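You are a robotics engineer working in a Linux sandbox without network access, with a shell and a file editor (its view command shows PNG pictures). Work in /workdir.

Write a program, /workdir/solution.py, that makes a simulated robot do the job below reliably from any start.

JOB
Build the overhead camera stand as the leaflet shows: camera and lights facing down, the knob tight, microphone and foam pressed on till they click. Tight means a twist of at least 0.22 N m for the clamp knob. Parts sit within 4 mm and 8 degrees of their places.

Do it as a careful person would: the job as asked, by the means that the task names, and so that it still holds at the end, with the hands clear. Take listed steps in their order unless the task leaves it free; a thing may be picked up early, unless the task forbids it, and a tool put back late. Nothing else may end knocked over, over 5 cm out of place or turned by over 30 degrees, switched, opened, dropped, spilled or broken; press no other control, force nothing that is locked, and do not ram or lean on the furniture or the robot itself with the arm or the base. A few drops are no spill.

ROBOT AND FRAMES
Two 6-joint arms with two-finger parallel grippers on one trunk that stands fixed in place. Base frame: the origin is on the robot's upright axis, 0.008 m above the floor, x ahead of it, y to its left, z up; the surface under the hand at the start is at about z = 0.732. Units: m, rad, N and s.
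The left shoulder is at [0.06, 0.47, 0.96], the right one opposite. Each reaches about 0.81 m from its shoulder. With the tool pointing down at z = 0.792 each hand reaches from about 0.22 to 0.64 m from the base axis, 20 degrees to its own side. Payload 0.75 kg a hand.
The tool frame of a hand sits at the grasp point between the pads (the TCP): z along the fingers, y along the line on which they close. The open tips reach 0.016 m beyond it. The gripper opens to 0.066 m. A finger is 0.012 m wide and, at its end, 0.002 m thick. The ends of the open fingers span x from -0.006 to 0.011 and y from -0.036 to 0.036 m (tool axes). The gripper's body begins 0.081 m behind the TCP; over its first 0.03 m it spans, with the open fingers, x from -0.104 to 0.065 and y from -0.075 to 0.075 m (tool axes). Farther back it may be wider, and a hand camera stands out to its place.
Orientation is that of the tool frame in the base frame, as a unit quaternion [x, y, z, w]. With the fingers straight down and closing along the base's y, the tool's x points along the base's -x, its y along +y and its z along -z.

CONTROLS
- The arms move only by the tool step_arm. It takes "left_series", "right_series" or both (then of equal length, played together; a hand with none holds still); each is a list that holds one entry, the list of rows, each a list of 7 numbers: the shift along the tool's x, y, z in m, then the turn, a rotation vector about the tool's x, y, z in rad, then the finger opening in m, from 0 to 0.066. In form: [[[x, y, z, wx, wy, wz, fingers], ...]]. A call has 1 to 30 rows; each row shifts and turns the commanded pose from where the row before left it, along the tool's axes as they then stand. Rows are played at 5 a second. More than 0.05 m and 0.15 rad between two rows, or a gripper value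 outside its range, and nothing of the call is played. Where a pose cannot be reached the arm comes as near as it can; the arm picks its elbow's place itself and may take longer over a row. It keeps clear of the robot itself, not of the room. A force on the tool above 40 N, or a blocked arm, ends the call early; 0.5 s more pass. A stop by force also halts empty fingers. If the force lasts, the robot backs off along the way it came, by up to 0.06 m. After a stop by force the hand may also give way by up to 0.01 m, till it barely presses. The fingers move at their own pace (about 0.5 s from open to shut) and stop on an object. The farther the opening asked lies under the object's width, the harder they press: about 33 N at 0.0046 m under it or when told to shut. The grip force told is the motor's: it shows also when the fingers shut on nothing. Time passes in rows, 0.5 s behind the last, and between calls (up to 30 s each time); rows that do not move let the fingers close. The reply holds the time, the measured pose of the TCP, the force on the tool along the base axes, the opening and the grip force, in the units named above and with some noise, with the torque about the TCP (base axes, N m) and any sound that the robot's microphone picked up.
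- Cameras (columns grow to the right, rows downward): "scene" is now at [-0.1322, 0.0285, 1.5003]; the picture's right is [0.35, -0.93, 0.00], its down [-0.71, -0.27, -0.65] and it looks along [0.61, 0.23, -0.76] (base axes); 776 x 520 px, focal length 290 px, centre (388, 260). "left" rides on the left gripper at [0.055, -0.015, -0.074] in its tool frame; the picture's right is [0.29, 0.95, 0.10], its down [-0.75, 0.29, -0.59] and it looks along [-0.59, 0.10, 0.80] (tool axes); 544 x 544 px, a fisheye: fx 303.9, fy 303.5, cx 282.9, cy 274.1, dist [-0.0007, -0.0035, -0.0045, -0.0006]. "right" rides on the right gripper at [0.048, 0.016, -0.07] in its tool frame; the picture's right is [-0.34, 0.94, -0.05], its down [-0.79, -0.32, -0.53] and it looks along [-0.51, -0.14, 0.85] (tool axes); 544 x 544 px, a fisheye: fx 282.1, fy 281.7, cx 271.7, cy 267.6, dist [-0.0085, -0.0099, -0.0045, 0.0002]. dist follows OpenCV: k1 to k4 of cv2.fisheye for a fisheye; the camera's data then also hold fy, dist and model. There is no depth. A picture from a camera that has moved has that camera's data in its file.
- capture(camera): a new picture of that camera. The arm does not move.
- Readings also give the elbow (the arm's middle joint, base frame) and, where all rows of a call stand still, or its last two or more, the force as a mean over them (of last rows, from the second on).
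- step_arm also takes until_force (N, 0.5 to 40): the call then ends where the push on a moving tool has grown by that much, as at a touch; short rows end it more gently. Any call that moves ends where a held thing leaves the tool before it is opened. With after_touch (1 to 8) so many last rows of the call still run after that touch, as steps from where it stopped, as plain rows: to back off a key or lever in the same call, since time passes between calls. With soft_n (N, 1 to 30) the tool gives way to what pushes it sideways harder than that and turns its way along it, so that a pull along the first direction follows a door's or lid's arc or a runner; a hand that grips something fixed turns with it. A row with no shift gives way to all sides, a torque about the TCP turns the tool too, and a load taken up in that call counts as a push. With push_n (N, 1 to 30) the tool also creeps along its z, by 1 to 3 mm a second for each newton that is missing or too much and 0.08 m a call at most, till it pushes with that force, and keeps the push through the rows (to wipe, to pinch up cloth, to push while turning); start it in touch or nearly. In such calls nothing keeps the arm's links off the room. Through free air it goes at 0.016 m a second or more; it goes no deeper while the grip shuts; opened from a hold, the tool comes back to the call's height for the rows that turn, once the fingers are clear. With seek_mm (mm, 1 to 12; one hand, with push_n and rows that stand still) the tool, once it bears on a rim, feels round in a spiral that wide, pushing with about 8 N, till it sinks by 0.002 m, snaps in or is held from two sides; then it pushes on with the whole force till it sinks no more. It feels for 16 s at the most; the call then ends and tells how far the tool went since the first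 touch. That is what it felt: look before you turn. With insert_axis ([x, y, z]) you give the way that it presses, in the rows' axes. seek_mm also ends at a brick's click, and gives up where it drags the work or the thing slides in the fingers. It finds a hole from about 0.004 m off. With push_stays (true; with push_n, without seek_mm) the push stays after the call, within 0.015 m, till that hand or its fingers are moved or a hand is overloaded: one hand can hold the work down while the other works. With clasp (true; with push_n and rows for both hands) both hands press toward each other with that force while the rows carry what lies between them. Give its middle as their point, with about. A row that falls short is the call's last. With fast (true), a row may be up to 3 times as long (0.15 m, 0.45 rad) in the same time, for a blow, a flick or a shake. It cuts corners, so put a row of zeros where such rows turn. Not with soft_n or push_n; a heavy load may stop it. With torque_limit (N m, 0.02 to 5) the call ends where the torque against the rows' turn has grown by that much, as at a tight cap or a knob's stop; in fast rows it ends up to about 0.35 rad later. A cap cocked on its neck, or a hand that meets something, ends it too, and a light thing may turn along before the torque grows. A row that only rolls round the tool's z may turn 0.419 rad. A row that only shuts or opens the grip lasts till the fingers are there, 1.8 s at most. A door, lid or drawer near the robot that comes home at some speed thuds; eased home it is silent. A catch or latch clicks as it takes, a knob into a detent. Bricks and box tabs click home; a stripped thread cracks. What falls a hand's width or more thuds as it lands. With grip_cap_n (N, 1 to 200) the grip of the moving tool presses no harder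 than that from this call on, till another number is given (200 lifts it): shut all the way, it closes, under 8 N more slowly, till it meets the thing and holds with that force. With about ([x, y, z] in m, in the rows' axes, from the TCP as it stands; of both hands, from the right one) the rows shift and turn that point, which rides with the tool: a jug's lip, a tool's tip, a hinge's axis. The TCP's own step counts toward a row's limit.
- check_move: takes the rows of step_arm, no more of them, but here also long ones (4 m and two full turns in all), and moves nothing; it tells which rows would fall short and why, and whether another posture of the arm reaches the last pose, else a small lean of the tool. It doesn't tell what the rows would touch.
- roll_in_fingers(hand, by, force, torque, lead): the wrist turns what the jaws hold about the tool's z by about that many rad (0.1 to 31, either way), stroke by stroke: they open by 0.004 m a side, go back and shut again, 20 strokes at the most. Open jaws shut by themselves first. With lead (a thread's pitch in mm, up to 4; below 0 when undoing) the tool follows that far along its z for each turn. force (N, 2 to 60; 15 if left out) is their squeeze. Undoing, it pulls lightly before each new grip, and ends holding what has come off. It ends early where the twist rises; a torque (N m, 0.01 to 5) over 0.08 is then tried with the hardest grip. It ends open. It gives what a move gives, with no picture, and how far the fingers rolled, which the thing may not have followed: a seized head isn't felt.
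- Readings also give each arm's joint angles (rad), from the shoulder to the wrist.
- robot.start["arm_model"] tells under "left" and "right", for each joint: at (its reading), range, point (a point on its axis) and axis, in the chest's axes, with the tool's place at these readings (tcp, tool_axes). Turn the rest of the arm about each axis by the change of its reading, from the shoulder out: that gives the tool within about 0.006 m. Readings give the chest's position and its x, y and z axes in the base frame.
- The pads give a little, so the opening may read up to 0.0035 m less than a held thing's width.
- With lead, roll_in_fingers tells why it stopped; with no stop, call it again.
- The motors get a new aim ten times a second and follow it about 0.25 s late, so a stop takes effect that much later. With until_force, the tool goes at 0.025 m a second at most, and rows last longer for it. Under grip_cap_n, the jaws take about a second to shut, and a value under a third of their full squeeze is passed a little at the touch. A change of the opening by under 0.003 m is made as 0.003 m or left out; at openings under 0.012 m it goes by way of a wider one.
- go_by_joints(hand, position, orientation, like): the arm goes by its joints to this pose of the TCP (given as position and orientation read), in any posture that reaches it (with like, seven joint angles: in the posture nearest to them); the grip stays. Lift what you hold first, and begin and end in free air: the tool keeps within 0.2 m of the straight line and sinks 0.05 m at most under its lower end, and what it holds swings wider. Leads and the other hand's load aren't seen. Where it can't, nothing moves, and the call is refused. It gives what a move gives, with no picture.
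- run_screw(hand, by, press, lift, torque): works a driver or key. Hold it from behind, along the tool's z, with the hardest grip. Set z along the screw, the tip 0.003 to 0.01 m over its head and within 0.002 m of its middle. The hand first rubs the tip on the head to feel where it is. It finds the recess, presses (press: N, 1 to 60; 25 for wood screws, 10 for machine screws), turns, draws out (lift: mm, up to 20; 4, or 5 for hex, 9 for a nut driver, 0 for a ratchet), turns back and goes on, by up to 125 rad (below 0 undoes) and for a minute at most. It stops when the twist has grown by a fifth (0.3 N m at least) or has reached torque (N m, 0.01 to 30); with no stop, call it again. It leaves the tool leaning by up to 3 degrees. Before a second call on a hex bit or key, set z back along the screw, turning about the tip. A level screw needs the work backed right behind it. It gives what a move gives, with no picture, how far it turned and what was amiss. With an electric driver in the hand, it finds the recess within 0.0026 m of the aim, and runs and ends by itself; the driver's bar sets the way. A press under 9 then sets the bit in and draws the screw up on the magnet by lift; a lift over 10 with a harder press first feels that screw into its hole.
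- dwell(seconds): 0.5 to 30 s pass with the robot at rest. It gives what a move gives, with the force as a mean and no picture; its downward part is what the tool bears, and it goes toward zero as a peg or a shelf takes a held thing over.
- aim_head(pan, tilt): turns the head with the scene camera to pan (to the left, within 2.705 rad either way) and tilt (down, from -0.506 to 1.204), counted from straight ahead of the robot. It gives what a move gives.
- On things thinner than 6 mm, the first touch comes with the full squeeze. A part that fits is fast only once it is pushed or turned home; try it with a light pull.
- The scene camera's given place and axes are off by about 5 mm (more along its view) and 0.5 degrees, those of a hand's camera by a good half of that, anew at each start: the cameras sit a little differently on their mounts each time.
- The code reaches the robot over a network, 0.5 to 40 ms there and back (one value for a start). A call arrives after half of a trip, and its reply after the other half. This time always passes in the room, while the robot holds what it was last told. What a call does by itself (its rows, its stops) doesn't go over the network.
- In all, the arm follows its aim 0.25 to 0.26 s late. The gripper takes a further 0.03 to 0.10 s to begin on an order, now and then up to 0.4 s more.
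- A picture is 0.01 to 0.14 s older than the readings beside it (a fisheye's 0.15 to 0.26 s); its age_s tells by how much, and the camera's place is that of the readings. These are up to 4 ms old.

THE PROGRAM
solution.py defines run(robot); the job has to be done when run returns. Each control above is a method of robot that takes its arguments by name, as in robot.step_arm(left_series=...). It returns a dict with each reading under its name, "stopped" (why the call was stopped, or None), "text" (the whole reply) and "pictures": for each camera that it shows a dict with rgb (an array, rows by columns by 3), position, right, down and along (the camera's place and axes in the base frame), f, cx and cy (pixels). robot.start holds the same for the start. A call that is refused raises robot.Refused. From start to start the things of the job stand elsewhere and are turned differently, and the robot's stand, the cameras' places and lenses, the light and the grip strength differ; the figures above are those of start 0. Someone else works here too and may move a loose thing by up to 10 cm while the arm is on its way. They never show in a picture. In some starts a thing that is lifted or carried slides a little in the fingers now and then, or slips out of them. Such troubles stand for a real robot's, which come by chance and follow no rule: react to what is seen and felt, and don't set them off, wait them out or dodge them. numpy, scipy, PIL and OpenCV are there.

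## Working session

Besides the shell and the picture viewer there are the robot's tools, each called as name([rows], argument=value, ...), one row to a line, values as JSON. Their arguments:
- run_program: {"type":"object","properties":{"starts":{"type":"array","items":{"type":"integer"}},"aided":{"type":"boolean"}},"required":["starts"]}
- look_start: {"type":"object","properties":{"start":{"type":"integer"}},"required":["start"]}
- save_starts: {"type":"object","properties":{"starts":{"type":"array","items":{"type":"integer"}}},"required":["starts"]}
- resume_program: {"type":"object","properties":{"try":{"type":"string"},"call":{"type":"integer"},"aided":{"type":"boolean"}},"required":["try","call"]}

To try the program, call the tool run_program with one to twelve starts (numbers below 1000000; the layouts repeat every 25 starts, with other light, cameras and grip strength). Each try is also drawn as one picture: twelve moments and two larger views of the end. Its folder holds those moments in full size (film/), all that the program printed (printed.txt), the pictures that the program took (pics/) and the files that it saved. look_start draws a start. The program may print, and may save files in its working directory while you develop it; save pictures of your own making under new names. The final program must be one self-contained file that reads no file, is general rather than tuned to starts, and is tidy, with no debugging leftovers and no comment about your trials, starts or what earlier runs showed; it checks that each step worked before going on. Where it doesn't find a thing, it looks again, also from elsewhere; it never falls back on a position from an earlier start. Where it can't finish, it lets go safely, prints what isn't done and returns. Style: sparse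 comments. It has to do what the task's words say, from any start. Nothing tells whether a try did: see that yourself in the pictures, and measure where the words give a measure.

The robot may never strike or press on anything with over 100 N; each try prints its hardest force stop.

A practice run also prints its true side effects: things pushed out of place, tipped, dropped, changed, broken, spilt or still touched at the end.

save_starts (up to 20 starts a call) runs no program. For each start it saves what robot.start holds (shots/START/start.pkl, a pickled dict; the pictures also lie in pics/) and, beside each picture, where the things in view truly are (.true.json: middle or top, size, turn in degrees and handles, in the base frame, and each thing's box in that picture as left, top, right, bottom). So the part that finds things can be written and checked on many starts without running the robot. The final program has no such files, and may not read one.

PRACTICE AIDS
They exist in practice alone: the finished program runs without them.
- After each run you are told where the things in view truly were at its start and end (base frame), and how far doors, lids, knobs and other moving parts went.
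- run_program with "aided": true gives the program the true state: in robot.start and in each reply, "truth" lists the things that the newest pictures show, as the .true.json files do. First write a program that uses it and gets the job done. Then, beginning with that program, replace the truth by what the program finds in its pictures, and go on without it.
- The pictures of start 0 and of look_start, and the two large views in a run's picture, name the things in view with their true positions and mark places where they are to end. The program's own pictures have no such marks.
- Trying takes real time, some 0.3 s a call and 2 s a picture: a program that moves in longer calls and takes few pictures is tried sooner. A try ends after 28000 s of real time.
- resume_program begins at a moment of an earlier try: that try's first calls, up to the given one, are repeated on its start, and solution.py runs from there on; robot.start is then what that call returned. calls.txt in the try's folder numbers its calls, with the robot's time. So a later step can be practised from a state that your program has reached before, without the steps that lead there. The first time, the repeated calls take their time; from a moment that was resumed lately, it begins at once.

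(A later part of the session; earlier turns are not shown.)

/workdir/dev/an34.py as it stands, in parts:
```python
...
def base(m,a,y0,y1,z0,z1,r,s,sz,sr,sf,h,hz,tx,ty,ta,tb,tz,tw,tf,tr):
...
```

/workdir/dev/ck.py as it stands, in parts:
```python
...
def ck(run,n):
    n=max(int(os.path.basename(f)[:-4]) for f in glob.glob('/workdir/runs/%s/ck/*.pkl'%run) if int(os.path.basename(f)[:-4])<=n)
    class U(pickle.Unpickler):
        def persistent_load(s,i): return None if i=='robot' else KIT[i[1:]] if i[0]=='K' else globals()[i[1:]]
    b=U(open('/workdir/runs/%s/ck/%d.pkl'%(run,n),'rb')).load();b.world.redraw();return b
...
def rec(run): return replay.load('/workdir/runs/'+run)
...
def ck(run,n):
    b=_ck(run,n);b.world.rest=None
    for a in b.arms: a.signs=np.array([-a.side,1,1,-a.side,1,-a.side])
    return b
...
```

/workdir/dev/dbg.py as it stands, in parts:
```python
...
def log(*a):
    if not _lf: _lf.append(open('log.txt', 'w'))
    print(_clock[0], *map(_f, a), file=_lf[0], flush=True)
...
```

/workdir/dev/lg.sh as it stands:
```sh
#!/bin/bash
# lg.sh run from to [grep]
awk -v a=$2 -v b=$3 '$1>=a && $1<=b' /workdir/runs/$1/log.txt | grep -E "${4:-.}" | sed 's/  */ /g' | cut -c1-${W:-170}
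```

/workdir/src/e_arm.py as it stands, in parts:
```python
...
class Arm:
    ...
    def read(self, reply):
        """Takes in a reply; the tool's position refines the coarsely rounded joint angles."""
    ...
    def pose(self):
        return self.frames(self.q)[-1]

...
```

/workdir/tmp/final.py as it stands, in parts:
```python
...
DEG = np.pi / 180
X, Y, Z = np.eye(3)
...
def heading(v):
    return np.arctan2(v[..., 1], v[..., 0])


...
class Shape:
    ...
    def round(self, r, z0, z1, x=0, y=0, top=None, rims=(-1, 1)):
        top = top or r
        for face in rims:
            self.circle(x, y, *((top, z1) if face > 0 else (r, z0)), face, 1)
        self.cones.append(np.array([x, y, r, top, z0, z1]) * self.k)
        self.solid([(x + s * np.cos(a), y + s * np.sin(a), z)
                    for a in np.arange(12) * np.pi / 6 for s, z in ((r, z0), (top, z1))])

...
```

```bash
cd /workdir && cat > dev/an76.py <<'E'
exec(open('/workdir/dev/ck.py').read())
truth={193:0,151:-90,153:90,154:0,157:180,159:90,160:-90,162:0,163:180,164:90,169:180,172:-90}
out={}
for r in sorted(glob.glob('/workdir/runs/02[01]*')+glob.glob('/workdir/runs/03[1-6]*')+glob.glob('/workdir/runs/04[37]*')):
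    run=os.path.basename(r)
    try: R=rec(run)
    except Exception as e: continue
    L=open(r+'/log.txt').read().splitlines()
    if int(L[0].split()[0])>100: continue
    cks=[(int(l.split()[0]),l.split('===== ')[1].split(' t ')[0]) for l in L if '=====' in l]
    try: n1=next(k for k,t in cks if t not in('post',)); b=ck(run,n1)
    except Exception as e: continue
    up=Z.copy();on={};lost=''
    for n,(name,k,x) in enumerate(R[:n1]):
        if name!='step_arm' or not isinstance(x,dict): continue
        h='left' if 'left_series' in k else 'right';Rm=Rotation.from_quat(x[h+'_orientation']).as_matrix()
        if x.get('stopped'): lost='?'
        if k[h+'_series'][0][-1][-1]==0: on.setdefault(h,Rm)
        elif h in on: up=Rm@on.pop(h).T@up
    a=int(round(heading(b.base.pose[:3,:3].T@up)/DEG/90)*90)%360
    s=int(run.split('start')[1])
    thud='T' if any('EVENT' in l and 'thud' in l and 'left the tool' not in l for l in L) else ''
    if run.startswith('047'): print(run,a,truth[s],(a-truth[s])%360)
    out.setdefault(a,[]).append('%s:%d(%d)%s%s%s'%(run[1:3],s,s%25,lost,thud,'' if any(t=='foam' for _,t in cks) else '-'))
for a in sorted(out): print(a,len(out[a]),' '.join(out[a]))
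E
python3 dev/an76.py
```

```text
047_start151 90 -90 180
047_start153 270 90 180
047_start154 180 0 180
047_start157 0 180 180
047_start159 270 90 180
047_start160 90 -90 180
047_start162 180 0 180
047_start163 0 180 180
047_start164 270 90 180
047_start169 0 180 180
047_start172 90 -90 180
047_start193 180 0 180
0 21 20:23(23)- 21:55(5) 21:63(13) 21:69(19)- 21:70(20)T- 31:82(7) 31:92(17)? 32:105(5) 32:113(13) 32:120(20)? 35:107(7) 35:113(13) 35:119(19) 35:120(20)- 36:130(5) 36:145(20) 43:155(5) 43:170(20) 47:157(7) 47:163(13) 47:169(19)
90 11 20:1(1)?- 20:6(6)- 21:72(22) 32:122(22) 35:121(21)T- 35:97(22) 36:135(10) 43:161(11) 47:151(1)- 47:160(10) 47:172(22)-
180 26 20:21(21) 20:8(8)- 21:58(8) 21:59(9) 31:79(4) 31:86(11) 31:93(18) 32:100(0) 32:108(8) 32:109(9)- 32:121(21)T- 35:93(18)T- 36:125(0) 36:129(4) 36:133(8)? 36:137(12) 36:143(18)T- 36:146(21)- 43:150(0) 43:158(8) 43:167(17) 43:168(18)T- 43:171(21) 47:154(4) 47:162(12)T 47:193(18)T
270 32 20:3(3)- 21:51(1) 21:53(3)- 21:56(6)T 21:60(10)T- 21:73(23)- 31:77(2) 31:78(3) 31:89(14) 31:90(15) 31:91(16) 31:98(23) 31:99(24) 32:101(1) 32:106(6)?T 32:110(10) 32:119(19)- 34:106(6) 35:103(3) 35:109(9) 35:124(24) 35:89(14) 36:126(1) 36:127(2) 36:148(23) 43:152(2) 43:156(6) 43:165(15) 43:166(16) 47:153(3) 47:159(9) 47:164(14)
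```

```bash
cd /workdir && for x in "021_start60 818 828" "021_start70 1178 1190" "032_start106 1928 1938" "021_start56 1566 1574" "040_start143 1018 1028"; do echo "== $x"; W=150 dev/lg.sh $x | grep -v "see .* track ok\|board" | head -16; done; cat runs/040_start143/printed.txt | head -30 | cut -c1-250; cat dev/exp1.py
```

```text
== 021_start60 818 828
818 l closed 35.97 F [-1.7 -0.8 1.5] w 32.8 
820 in hand vs plan [0.2 -0.7 0.7 2.0 -12.5 4.5]
820 plan weight ((left [0.442 -0.137 0.942] lean 53 w 36 8.3))
823 see 628 l knob track BAD 0.37 n138 s20 [-1.1 0.4 -2.0 -7.7 2.8 3.6]
824 EVENT thud, thud None
825 EVENT thud None
== 021_start70 1178 1190
1178 r h 8.8 [-0.3 -0.5 -1.8 -0.8 2.7 -1.4] F [-1.000 -0.600 -0.200] w 36.7 
1179 r h 1.0 [-0.4 -0.8 -2.3 -0.5 3.6 -3.5] F [1.200 0.100 0.200] w 36.7 
1180 r h -1.0 [0.7 -0.7 -2.2 -0.2 -1.3 -5.1] F [7.5 3.7 -2.0] w 36.7 
1181 r h -1.7 [0.3 -0.8 -2.8 -0.2 3.0 -6.0] F [4.8 2.9 -1.9] w 36.7 
1182 r h -3.7 [-0.0 -1.3 -5.0 -3.2 7.7 -8.3] F [0.6 1.2 -1.7] w 36.7 
1183 r h -6.2 [-1.7 -2.4 -6.1 -14.1 9.5 0.3] F [2.6 1.0 4.3] w 36.7 
1184 see 839 r base track BAD 0.74 n9 s0 [-0.1 0.0 0.4 0.0 0.7 1.0]
1184 see 840 r post track BAD 0.02 n8 s0 [0.1 0.0 0.3 0.0 0.0 0.1]
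1184 see 841 r yoke track BAD 0.36 n43 s5 [-0.4 0.1 0.7 -1.0 -0.9 -1.2]
1184 see 842 r spacer track BAD 0.41 n36 s3 [-0.0 -0.1 0.5 -3.4 -1.7 -1.2]
1184 see 843 r boom track BAD 0.41 n103 s6 [0.4 0.0 0.6 -4.2 0.4 -0.5]
1184 see 845 r knob track BAD 0.26 n28 s1 [-0.0 0.1 -0.1 -0.2 -0.8 0.2]
1184 entered 2.1 -0.3 0.8
1186 EVENT thud, thud, thud, thud None
1188 see 846 r base track BAD 0.71 n9 s0 [0.8 0.0 0.2 -0.0 -0.7 -2.9]
1188 see 853 r second light track BAD 0.05 n60 s4 [0.7 -0.3 -1.0 7.6 -9.5 4.9]
== 032_start106 1928 1938
1933 l at part [1.0 -0.0 0.6 3.2 -0.5 4.0] F [-1.4 0.1 -2.2] w 30.4 
1934 EVENT thud None
1934 l closed 16.99 F [3.4 -2.7 -0.2] w 15.8 thud
1935 EVENT thud, thud None
1935 l press 6 [1.0 -1.2 40.2] F [2.2 -2.8 10.6] w 15.8 thud, thud
1936 l press 10 [1.8 -1.8 33.8] F [-0.3 -0.9 11.7] w 15.5 
1937 l press 14 [2.9 -2.3 29.3] F [0.0 -2.0 14.5] w 15.5 
1938 l press 18 [4.8 -5.4 30.0] F [2.6 -3.3 16.0] w 15.8 
1938 TROUBLE the microphone gives way without a click
== 021_start56 1566 1574
1566 r h 4.2 [-0.7 -0.7 -6.3 -10.3 10.7 -0.2] F [-0.5 0.2 4.7] w 21.4 
1567 r press 6 [1.0 9.6 6.9] F [-0.3 0.3 10.3] w 21.4 
1568 r press 10 [4.1 5.6 17.4] F [-0.5 0.5 10.0] w 21.8 
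1569 r press 14 [7.6 -0.3 41.6] F [0.0 1.2 13.9] w 21.4 
1570 FORCE right (2.7 4.7 17.5)
1570 r press 18 [12.2 -2.3 64.6] F [2.7 4.7 17.5] w 21.4 
1571 EVENT thud None
1571 r press 22 [25.9 -25.8 136.3] F [4.2 1.2 11.9] w 21.1 thud
1572 r press 26 [50.8 -67.0 249.2] F [10.1 6.9 8.5] w 21.4 
1573 FORCE right (11.7 11.3 20.1)
1573 r press 30 [57.2 -72.2 268.4] F [11.7 11.3 20.1] w 21.4 
1574 FORCE right (10.2 11 27.2)
1574 r press 34 [58.2 -72.9 276.6] F [10.2 11.0 27.2] w 21.4 
== 040_start143 1018 1028
1024 EVENT thud None
[-1.3, 1.0, 4.4] None
[0.0, 2.4, 3.3] None
0 [('base', [0.442, 0.152, 0.775], -86.0, 0), ('post', [0.5, 0.156, 0.861], -86.0, 1), ('yoke', [0.46, 0.153, 0.909], -86.0, 1), ('boom', [0.474, 0.155, 0.948], -87.0, 1), ('ight', [0.553, 0.159, 0.95], 26.0, 1), ('mera', [0.403, 0.152, 0.948], -87.0
[2.3, 8.8, 11.7, 11.4, 2.0, 4.4] thud
5 [('base', [0.442, 0.152, 0.775], -86.0, 0), ('post', [0.501, 0.156, 0.861], -86.0, 1), ('yoke', [0.46, 0.154, 0.909], -86.0, 1), ('boom', [0.474, 0.155, 0.948], -86.0, 1), ('ight', [0.553, 0.16, 0.95], 27.0, 1), ('mera', [0.404, 0.149, 0.948], -86.
def truth_of(rep):
    t = rep['truth']
    if isinstance(t, dict): t = t.get('things') or sum((v['things'] if isinstance(v, dict) else v for v in t.values()), [])
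    return t
def run(robot):
    sys.path.insert(0,'/workdir/dev');import replay
    R = replay.load('/workdir/runs/036_start143')
    def show(tag):
        rep = robot.capture(camera='scene')
        s = [(x['name'][-4:], x.get('centre'), x.get('yaw'), x.get('tilt')) for x in truth_of(rep) if any(k in x['name'] for k in ('light', 'boom', 'post', 'yoke', 'base', 'weight', 'knob')) or x['name'] == 'camera']
        print(tag, s)
    rep = robot.step_arm(**R[1059][1]); print(rep['left_wrist_force'], rep.get('heard'))
    rep = robot.dwell(seconds=1.5); print(rep['left_wrist_force'], rep.get('heard'))
    show(0)
    r = Recorder(robot)
    b = restore('/workdir/runs/036_start143/ck/1011.pkl', r)
    arm = b.arms[0]
    for a in b.arms: a.read(rep)
    arm.opening = 0
    arm.glide(moved(arm.pose, 2 * MM * Z), 0.03, free=False) if 0 else None
    arm.resync(); T = arm.pose
    rng = np.random.default_rng(1); out = []
    for k in range(120):
        side = np.r_[rng.normal(size=2) * 0.7 * MM, 0]
        arm.glide(moved(T, 3 * MM * Z + side), 0.03, free=False)
        if arm.reply.get('heard'): break
        arm.glide(moved(T, -(2 + 2 * (k % 4)) * MM * Z - side), 0.03, free=False); out.append(arm.force[2].item())
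        if arm.reply.get('heard'): break
    print(out, arm.reply.get('heard')); show(k)
```

```bash
cd /workdir && ls && ls src dev | head -150 && wc -l src/*.py && W=170 dev/lg.sh 047_start151 555 640
```

```text
__pycache__
dev
mk.sh
pics
runs
shots
solution.py
src
start0
tmp
dev:
__pycache__
an1.py
an10.py
an11.py
an12.py
an13.py
an14.py
an15.py
an16.py
an17.py
an18.py
an19.py
an2.py
an20.py
an21.py
an22.py
an23.py
an24.py
an25.py
an26.py
an27.py
an28.py
an29.py
an3.py
an30.py
an31.py
an32.py
an33.py
an34.py
an35.py
an36.py
an37.py
an38.py
an39.py
an4.py
an40.py
an41.py
an42.py
an43.py
an44.py
an45.py
an46.py
an47.py
an48.py
an49.py
an5.py
an50.py
an51.py
an52.py
an53.py
an54.py
an55.py
an56.py
an57.py
an58.py
an59.py
an6.py
an60.py
an61.py
an62.py
an63.py
an64.py
an65.py
an66.py
an67.py
an68.py
an69.py
an7.py
an70.py
an71.py
an72.py
an73.py
an74.py
an75.py
an76.py
an8.py
an9.py
ck.py
data.py
dbg.py
dump.py
e1.py
e2.py
e3.py
e4.py
e5.py
e6.py
e7.py
e8.py
e9.py
ed.py
ends.py
exp1.py
exp2.py
final.py
fit0.py
h25.sh
haz25.py
lg.sh
lib.py
main.py
mem.sh
mis.py
models.py
mont.py
p25.sh
pf.py
pics.py
plan25.py
pr.sh
r25.sh
r57.sh
replay.py
resume.py
route25.py
sc.py
sum.py
u.py
v0.py
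x0.py
x1.py

src:
a_geom.py
b_shape.py
c_parts.py
d_view.py
e_arm.py
f_world.py
g_space.py
h_plan.py
i_find.py
j_build.py
   128 src/a_geom.py
   142 src/b_shape.py
   246 src/c_parts.py
   190 src/d_view.py
   229 src/e_arm.py
   255 src/f_world.py
   191 src/g_space.py
   148 src/h_plan.py
   341 src/i_find.py
   566 src/j_build.py
  2436 total
556 see 361 l knob track ok 0.69 n89 s0 [-0.0 0.1 -0.2 1.9 9.7 -5.6]
556 see 362 l base track ok 0.76 n234 s0 [-0.4 0.3 -0.1 0.2 0.6 0.7]
556 see 363 l yoke track ok 0.66 n187 s0 [-0.0 -0.1 -0.1 3.0 -0.2 -2.2]
556 see 364 l boom track ok 0.61 n320 s2 [-0.2 -0.1 0.2 -0.5 -6.0 -1.0]
557 see 365 r base track ok 0.53 n358 s1 [0.3 -0.1 -0.1 0.1 -0.6 -1.3]
557 see 366 r post track ok 0.69 n70 s0 [0.0 -0.0 -0.1 0.4 -0.5 1.0]
557 see 367 r yoke track ok 0.65 n220 s1 [0.0 -0.1 0.1 -3.6 -0.1 0.5]
557 see 368 r spacer track ok 0.56 n20 s0 [0.0 -0.0 -0.0 0.0 0.0 2.0]
557 see 369 r boom track ok 0.54 n478 s3 [0.0 0.2 -0.1 0.1 5.9 1.7]
557 see 370 r washer track ok 0.74 n40 s0 [-0.0 -0.1 -0.0 -2.1 -0.3 -0.1]
557 see 371 r knob track ok 0.61 n72 s1 [0.1 -0.2 0.1 -8.2 -7.5 1.9]
560 l over 10.9 [0.000 0.000 0.000] [-0.3 0.1 0.6 -1.2 -4.6 1.6] F [0.400 0.600 -1.200] w 30.9 
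561 l h 8.3 [-0.0 -0.5 0.2 -1.0 6.9 6.5] F [4.2 -5.7 -0.2] w 30.9 
563 see 372 l knob track ok 0.74 n89 s0 [-0.0 0.1 -0.3 1.1 2.4 2.3]
563 see 373 l base track ok 0.74 n247 s0 [-0.1 -0.0 -0.0 0.1 0.7 0.4]
563 see 374 l yoke track ok 0.65 n188 s1 [0.1 0.1 -0.1 1.1 0.4 -1.0]
563 see 375 l boom track ok 0.63 n295 s3 [0.2 0.1 0.1 -1.6 -2.9 -1.1]
563 entered 0.2 7.8 0.4
564 l h 1.0 [-2.0 1.0 -6.6 12.6 13.6 4.3] F [0.6 -2.1 9.0] w 30.9 
565 l h 4.6 [-1.0 0.4 -3.1 6.4 8.1 2.7] F [-3.5 6.4 0.1] w 30.9 
566 l h 2.1 [-1.7 1.2 -5.4 11.2 12.4 4.4] F [-0.4 1.4 5.7] w 30.9 
571 see 376 l base track ok 0.60 n309 s0 [0.1 -0.3 -0.2 -0.2 -0.6 3.4]
571 see 377 l yoke track ok 0.70 n214 s1 [0.5 0.1 0.0 1.9 2.0 -1.7]
571 see 378 l boom track ok 0.60 n356 s1 [-0.2 -0.1 0.1 0.3 -2.6 -0.4]
571 see 379 l knob track ok 0.79 n89 s0 [-0.2 -0.4 0.2 -1.7 -1.7 -10.4]
572 see 380 r base track ok 0.52 n360 s0 [-0.1 0.2 -0.1 0.2 -0.3 -2.7]
572 see 381 r post track ok 0.72 n66 s0 [-0.1 -0.1 -0.1 0.9 -1.3 2.4]
572 see 382 r yoke track ok 0.65 n221 s1 [-0.2 -0.0 0.1 -4.2 0.3 -0.9]
572 see 383 r spacer track ok 0.56 n20 s0 [0.1 -0.0 -0.0 -0.4 0.7 -0.3]
572 see 384 r boom track ok 0.53 n480 s2 [-0.0 0.3 -0.0 1.7 6.4 2.1]
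572 see 385 r washer track ok 0.75 n40 s0 [0.0 -0.1 0.1 1.2 0.6 -0.2]
572 see 386 r knob track ok 0.76 n95 s2 [0.4 -0.6 0.1 -19.5 -8.4 -3.4]
572 misfit knob 0.9 7.9 1.4
572 misfit knob 0.9 7.9 1.4
572 ===== tighten t 866 cpu 152
572 strokes right 30 25
581 see 387 r base track ok 0.60 n368 s1 [-0.8 -0.0 -0.1 -1.3 2.1 1.4]
581 see 388 r post track ok 0.69 n51 s0 [-0.1 -0.0 -0.1 0.6 -0.6 1.6]
581 see 389 r yoke track ok 0.65 n174 s1 [0.2 0.0 0.4 3.5 2.0 2.2]
581 see 390 r spacer track ok 0.79 n19 s0 [0.1 0.1 -0.1 -3.6 1.0 -2.7]
581 see 391 r boom track ok 0.52 n474 s2 [-0.1 -0.0 0.1 -1.8 5.2 -1.1]
581 see 392 r washer track ok 0.81 n28 s1 [-0.0 -0.2 0.0 3.0 -1.1 -0.5]
581 see 393 r knob track BAD 0.41 n167 s3 [0.0 0.4 -0.5 17.3 4.9 1.2]
581 see 394 r knob rival BAD 0.42 n167 s0 [0.1 0.3 -0.6 19.1 3.2 1.4]
581 TROUBLE the knob isn't where it was
589 see 395 l base track ok 0.71 n480 s2 [0.1 -0.1 0.8 -0.7 0.7 -0.7]
589 see 396 l post track ok 0.59 n21 s0 [-0.1 -0.2 -0.1 1.3 -0.4 -1.5]
589 see 397 l yoke track ok 0.74 n277 s4 [0.6 0.4 -0.2 1.2 6.1 1.3]
589 see 398 l spacer track ok 0.70 n28 s1 [-0.3 -0.2 -0.0 2.0 -1.7 -9.2]
589 see 399 l boom track ok 0.60 n430 s4 [-0.2 0.1 -0.9 -2.8 1.9 -0.8]
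589 see 400 l washer track ok 0.66 n38 s3 [0.4 -0.0 -0.3 2.0 3.7 -1.2]
589 see 401 l knob track ok 0.72 n167 s4 [-0.4 0.6 -0.3 17.7 10.2 13.4]
595 see 402 r base track ok 0.57 n568 s1 [-0.5 -0.9 -0.0 -1.1 -0.6 -2.3]
595 see 403 r yoke track ok 0.56 n375 s1 [-0.1 -0.3 -0.0 -0.3 -3.9 3.2]
595 see 404 r spacer track ok 0.86 n10 s1 [-0.5 -0.0 -0.0 -0.3 -3.2 11.5]
595 see 405 r boom track ok 0.48 n349 s9 [0.8 0.7 0.1 -1.7 2.3 -7.6]
595 see 406 r washer track ok 0.55 n28 s1 [0.1 -0.3 0.1 2.4 0.2 0.1]
595 see 407 r knob track ok 0.61 n167 s1 [0.3 -0.4 0.1 -1.1 -0.6 -4.6]
595 see 408 r knob rival BAD 0.62 n167 s0 [0.3 -0.5 -0.0 -2.3 -1.5 -6.4]
595 misfit knob 0.4 7.8 0.3
595 ===== tighten t 909 cpu 155
595 strokes right 30 26
600 see 409 r base track ok 0.58 n378 s0 [0.1 0.1 -0.2 -1.2 0.4 1.6]
600 see 410 r post track ok 0.71 n54 s0 [-0.1 -0.0 -0.0 1.0 -1.0 2.0]
600 see 411 r yoke track ok 0.64 n189 s0 [-0.2 -0.1 0.2 0.8 -1.3 -2.3]
600 see 412 r spacer track ok 0.73 n27 s3 [0.4 0.2 0.1 -1.9 6.9 -9.7]
600 see 413 r boom track ok 0.54 n472 s3 [-0.4 -0.0 0.3 0.5 -0.6 7.1]
600 see 414 r washer track ok 0.78 n28 s0 [-0.1 -0.0 -0.1 3.3 -1.4 -0.3]
600 see 415 r knob track BAD 0.38 n169 s3 [0.1 -0.1 -0.5 1.6 -5.6 -2.9]
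600 see 416 r knob rival BAD 0.38 n169 s0 [0.2 -0.1 -0.6 2.4 -8.6 -2.4]
600 TROUBLE the knob isn't where it was
608 see 417 l base track ok 0.72 n481 s2 [0.5 -0.1 0.4 -0.9 0.1 -1.0]
608 see 418 l post track ok 0.58 n21 s0 [-0.0 -0.1 -0.0 1.2 -0.4 -1.5]
608 see 419 l yoke track ok 0.73 n277 s2 [0.4 0.4 0.2 0.4 3.9 1.6]
608 see 420 l spacer track ok 0.62 n26 s2 [-0.1 -0.3 -0.1 2.5 -1.1 -16.8]
608 see 421 l boom track ok 0.60 n428 s3 [-0.3 0.2 -0.5 -2.2 -0.3 1.3]
608 see 422 l washer track ok 0.65 n38 s1 [0.3 -0.0 -0.1 1.2 2.4 -0.7]
608 see 423 l knob track ok 0.72 n167 s1 [-0.3 0.3 -0.2 1.6 1.6 1.7]
614 see 424 r base track ok 0.58 n569 s0 [-0.5 -0.7 0.1 -0.7 0.0 -0.8]
614 see 425 r yoke track ok 0.55 n370 s1 [-0.1 -0.1 0.0 -1.4 -4.9 3.7]
614 see 426 r spacer track BAD 0.97 n9 s1 [-0.3 -0.0 -0.0 -0.0 -1.7 7.4]
614 see 427 r boom track ok 0.51 n350 s5 [0.8 0.8 0.3 -0.2 0.5 -2.0]
614 see 428 r washer track ok 0.57 n28 s1 [-0.0 -0.3 0.1 2.9 0.3 0.0]
614 see 429 r knob track ok 0.62 n167 s1 [-0.0 -0.3 -0.1 -0.7 0.8 0.8]
614 see 430 r knob rival BAD 0.63 n167 s0 [-0.1 -0.7 -0.4 -3.9 3.6 -0.1]
614 misfit knob 0.3 7.8 0.3
614 ===== tighten t 942 cpu 158
614 strokes right 30 26
619 see 431 r base track ok 0.61 n378 s1 [-0.1 -0.0 -0.1 -1.2 1.4 1.6]
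619 see 432 r post track ok 0.74 n53 s0 [-0.2 -0.0 0.1 0.8 -1.0 4.5]
619 see 433 r yoke track ok 0.62 n192 s0 [-0.1 -0.1 0.1 0.0 -0.9 -3.4]
619 see 434 r spacer track ok 0.72 n20 s1 [0.3 0.1 -0.0 -3.7 2.5 9.5]
619 see 435 r boom track ok 0.54 n477 s2 [-0.5 0.0 0.4 0.4 0.6 0.7]
619 see 436 r washer track ok 0.81 n28 s0 [-0.1 0.1 0.0 1.8 -1.0 0.3]
619 see 437 r knob track BAD 0.37 n169 s2 [0.1 -0.0 -0.4 1.6 -9.1 -1.4]
619 see 438 r knob rival BAD 0.37 n169 s0 [0.1 0.1 -0.3 7.9 -16.5 0.6]
619 TROUBLE the knob isn't where it was
627 see 439 l base track ok 0.72 n475 s1 [0.5 0.4 0.2 -0.2 -0.1 -0.3]
627 see 440 l post track ok 0.57 n21 s0 [-0.1 -0.2 0.0 1.4 -0.7 -0.7]
627 see 441 l yoke track ok 0.74 n275 s2 [0.4 0.2 0.3 1.9 3.7 1.4]
627 see 442 l spacer track ok 0.67 n27 s1 [-0.2 -0.2 0.0 3.1 -1.3 -12.1]
627 see 443 l boom track ok 0.61 n424 s2 [-0.2 0.0 -0.4 -1.6 0.4 -1.1]
627 see 444 l washer track ok 0.63 n38 s1 [0.3 -0.0 -0.1 1.0 2.1 -0.7]
627 see 445 l knob track ok 0.73 n167 s1 [-0.2 0.2 -0.2 0.5 -0.3 -1.5]
633 see 446 r base track ok 0.57 n568 s1 [-0.6 -1.1 0.1 -1.1 0.2 -1.3]
633 see 447 r yoke track ok 0.54 n376 s1 [-0.0 0.1 -0.0 -3.1 -4.6 4.1]
633 see 448 r spacer track BAD 0.96 n9 s1 [-0.5 0.0 0.0 -0.2 -3.2 11.5]
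633 see 449 r boom track ok 0.47 n347 s5 [0.7 0.8 0.3 -1.3 1.0 -4.3]
633 see 450 r washer track ok 0.69 n28 s1 [-0.0 -0.3 0.1 3.5 0.3 0.0]
633 see 451 r knob track ok 0.62 n167 s1 [0.1 -0.2 0.1 -1.1 -0.9 4.4]
633 see 452 r knob rival BAD 0.62 n167 s0 [0.1 -0.4 0.1 -4.6 -3.9 4.9]
633 misfit knob 0.3 7.8 0.3
633 ===== tighten t 974 cpu 161
633 strokes right 30 26
638 see 453 r base track ok 0.59 n384 s1 [-0.0 0.0 -0.2 -1.0 1.0 2.2]
638 see 454 r post track ok 0.73 n53 s0 [-0.1 -0.0 0.1 0.8 -0.5 3.5]
638 see 455 r yoke track ok 0.63 n195 s0 [-0.3 -0.0 0.3 -0.2 -2.2 -3.5]
638 see 456 r spacer track ok 0.76 n19 s1 [0.2 0.0 -0.0 -2.7 2.2 17.9]
638 see 457 r boom track ok 0.53 n473 s2 [-0.4 0.1 0.4 0.1 0.7 2.5]
638 see 458 r washer track ok 0.83 n28 s0 [-0.1 0.1 -0.0 2.4 -2.0 0.0]
638 see 459 r knob track BAD 0.38 n169 s2 [-0.0 0.0 -0.3 2.3 -9.1 -3.3]
638 see 460 r knob rival BAD 0.22 n177 s0 [-0.5 0.1 -0.2 199.5 294.1 22.8]
638 TROUBLE the knob isn't where it was
```

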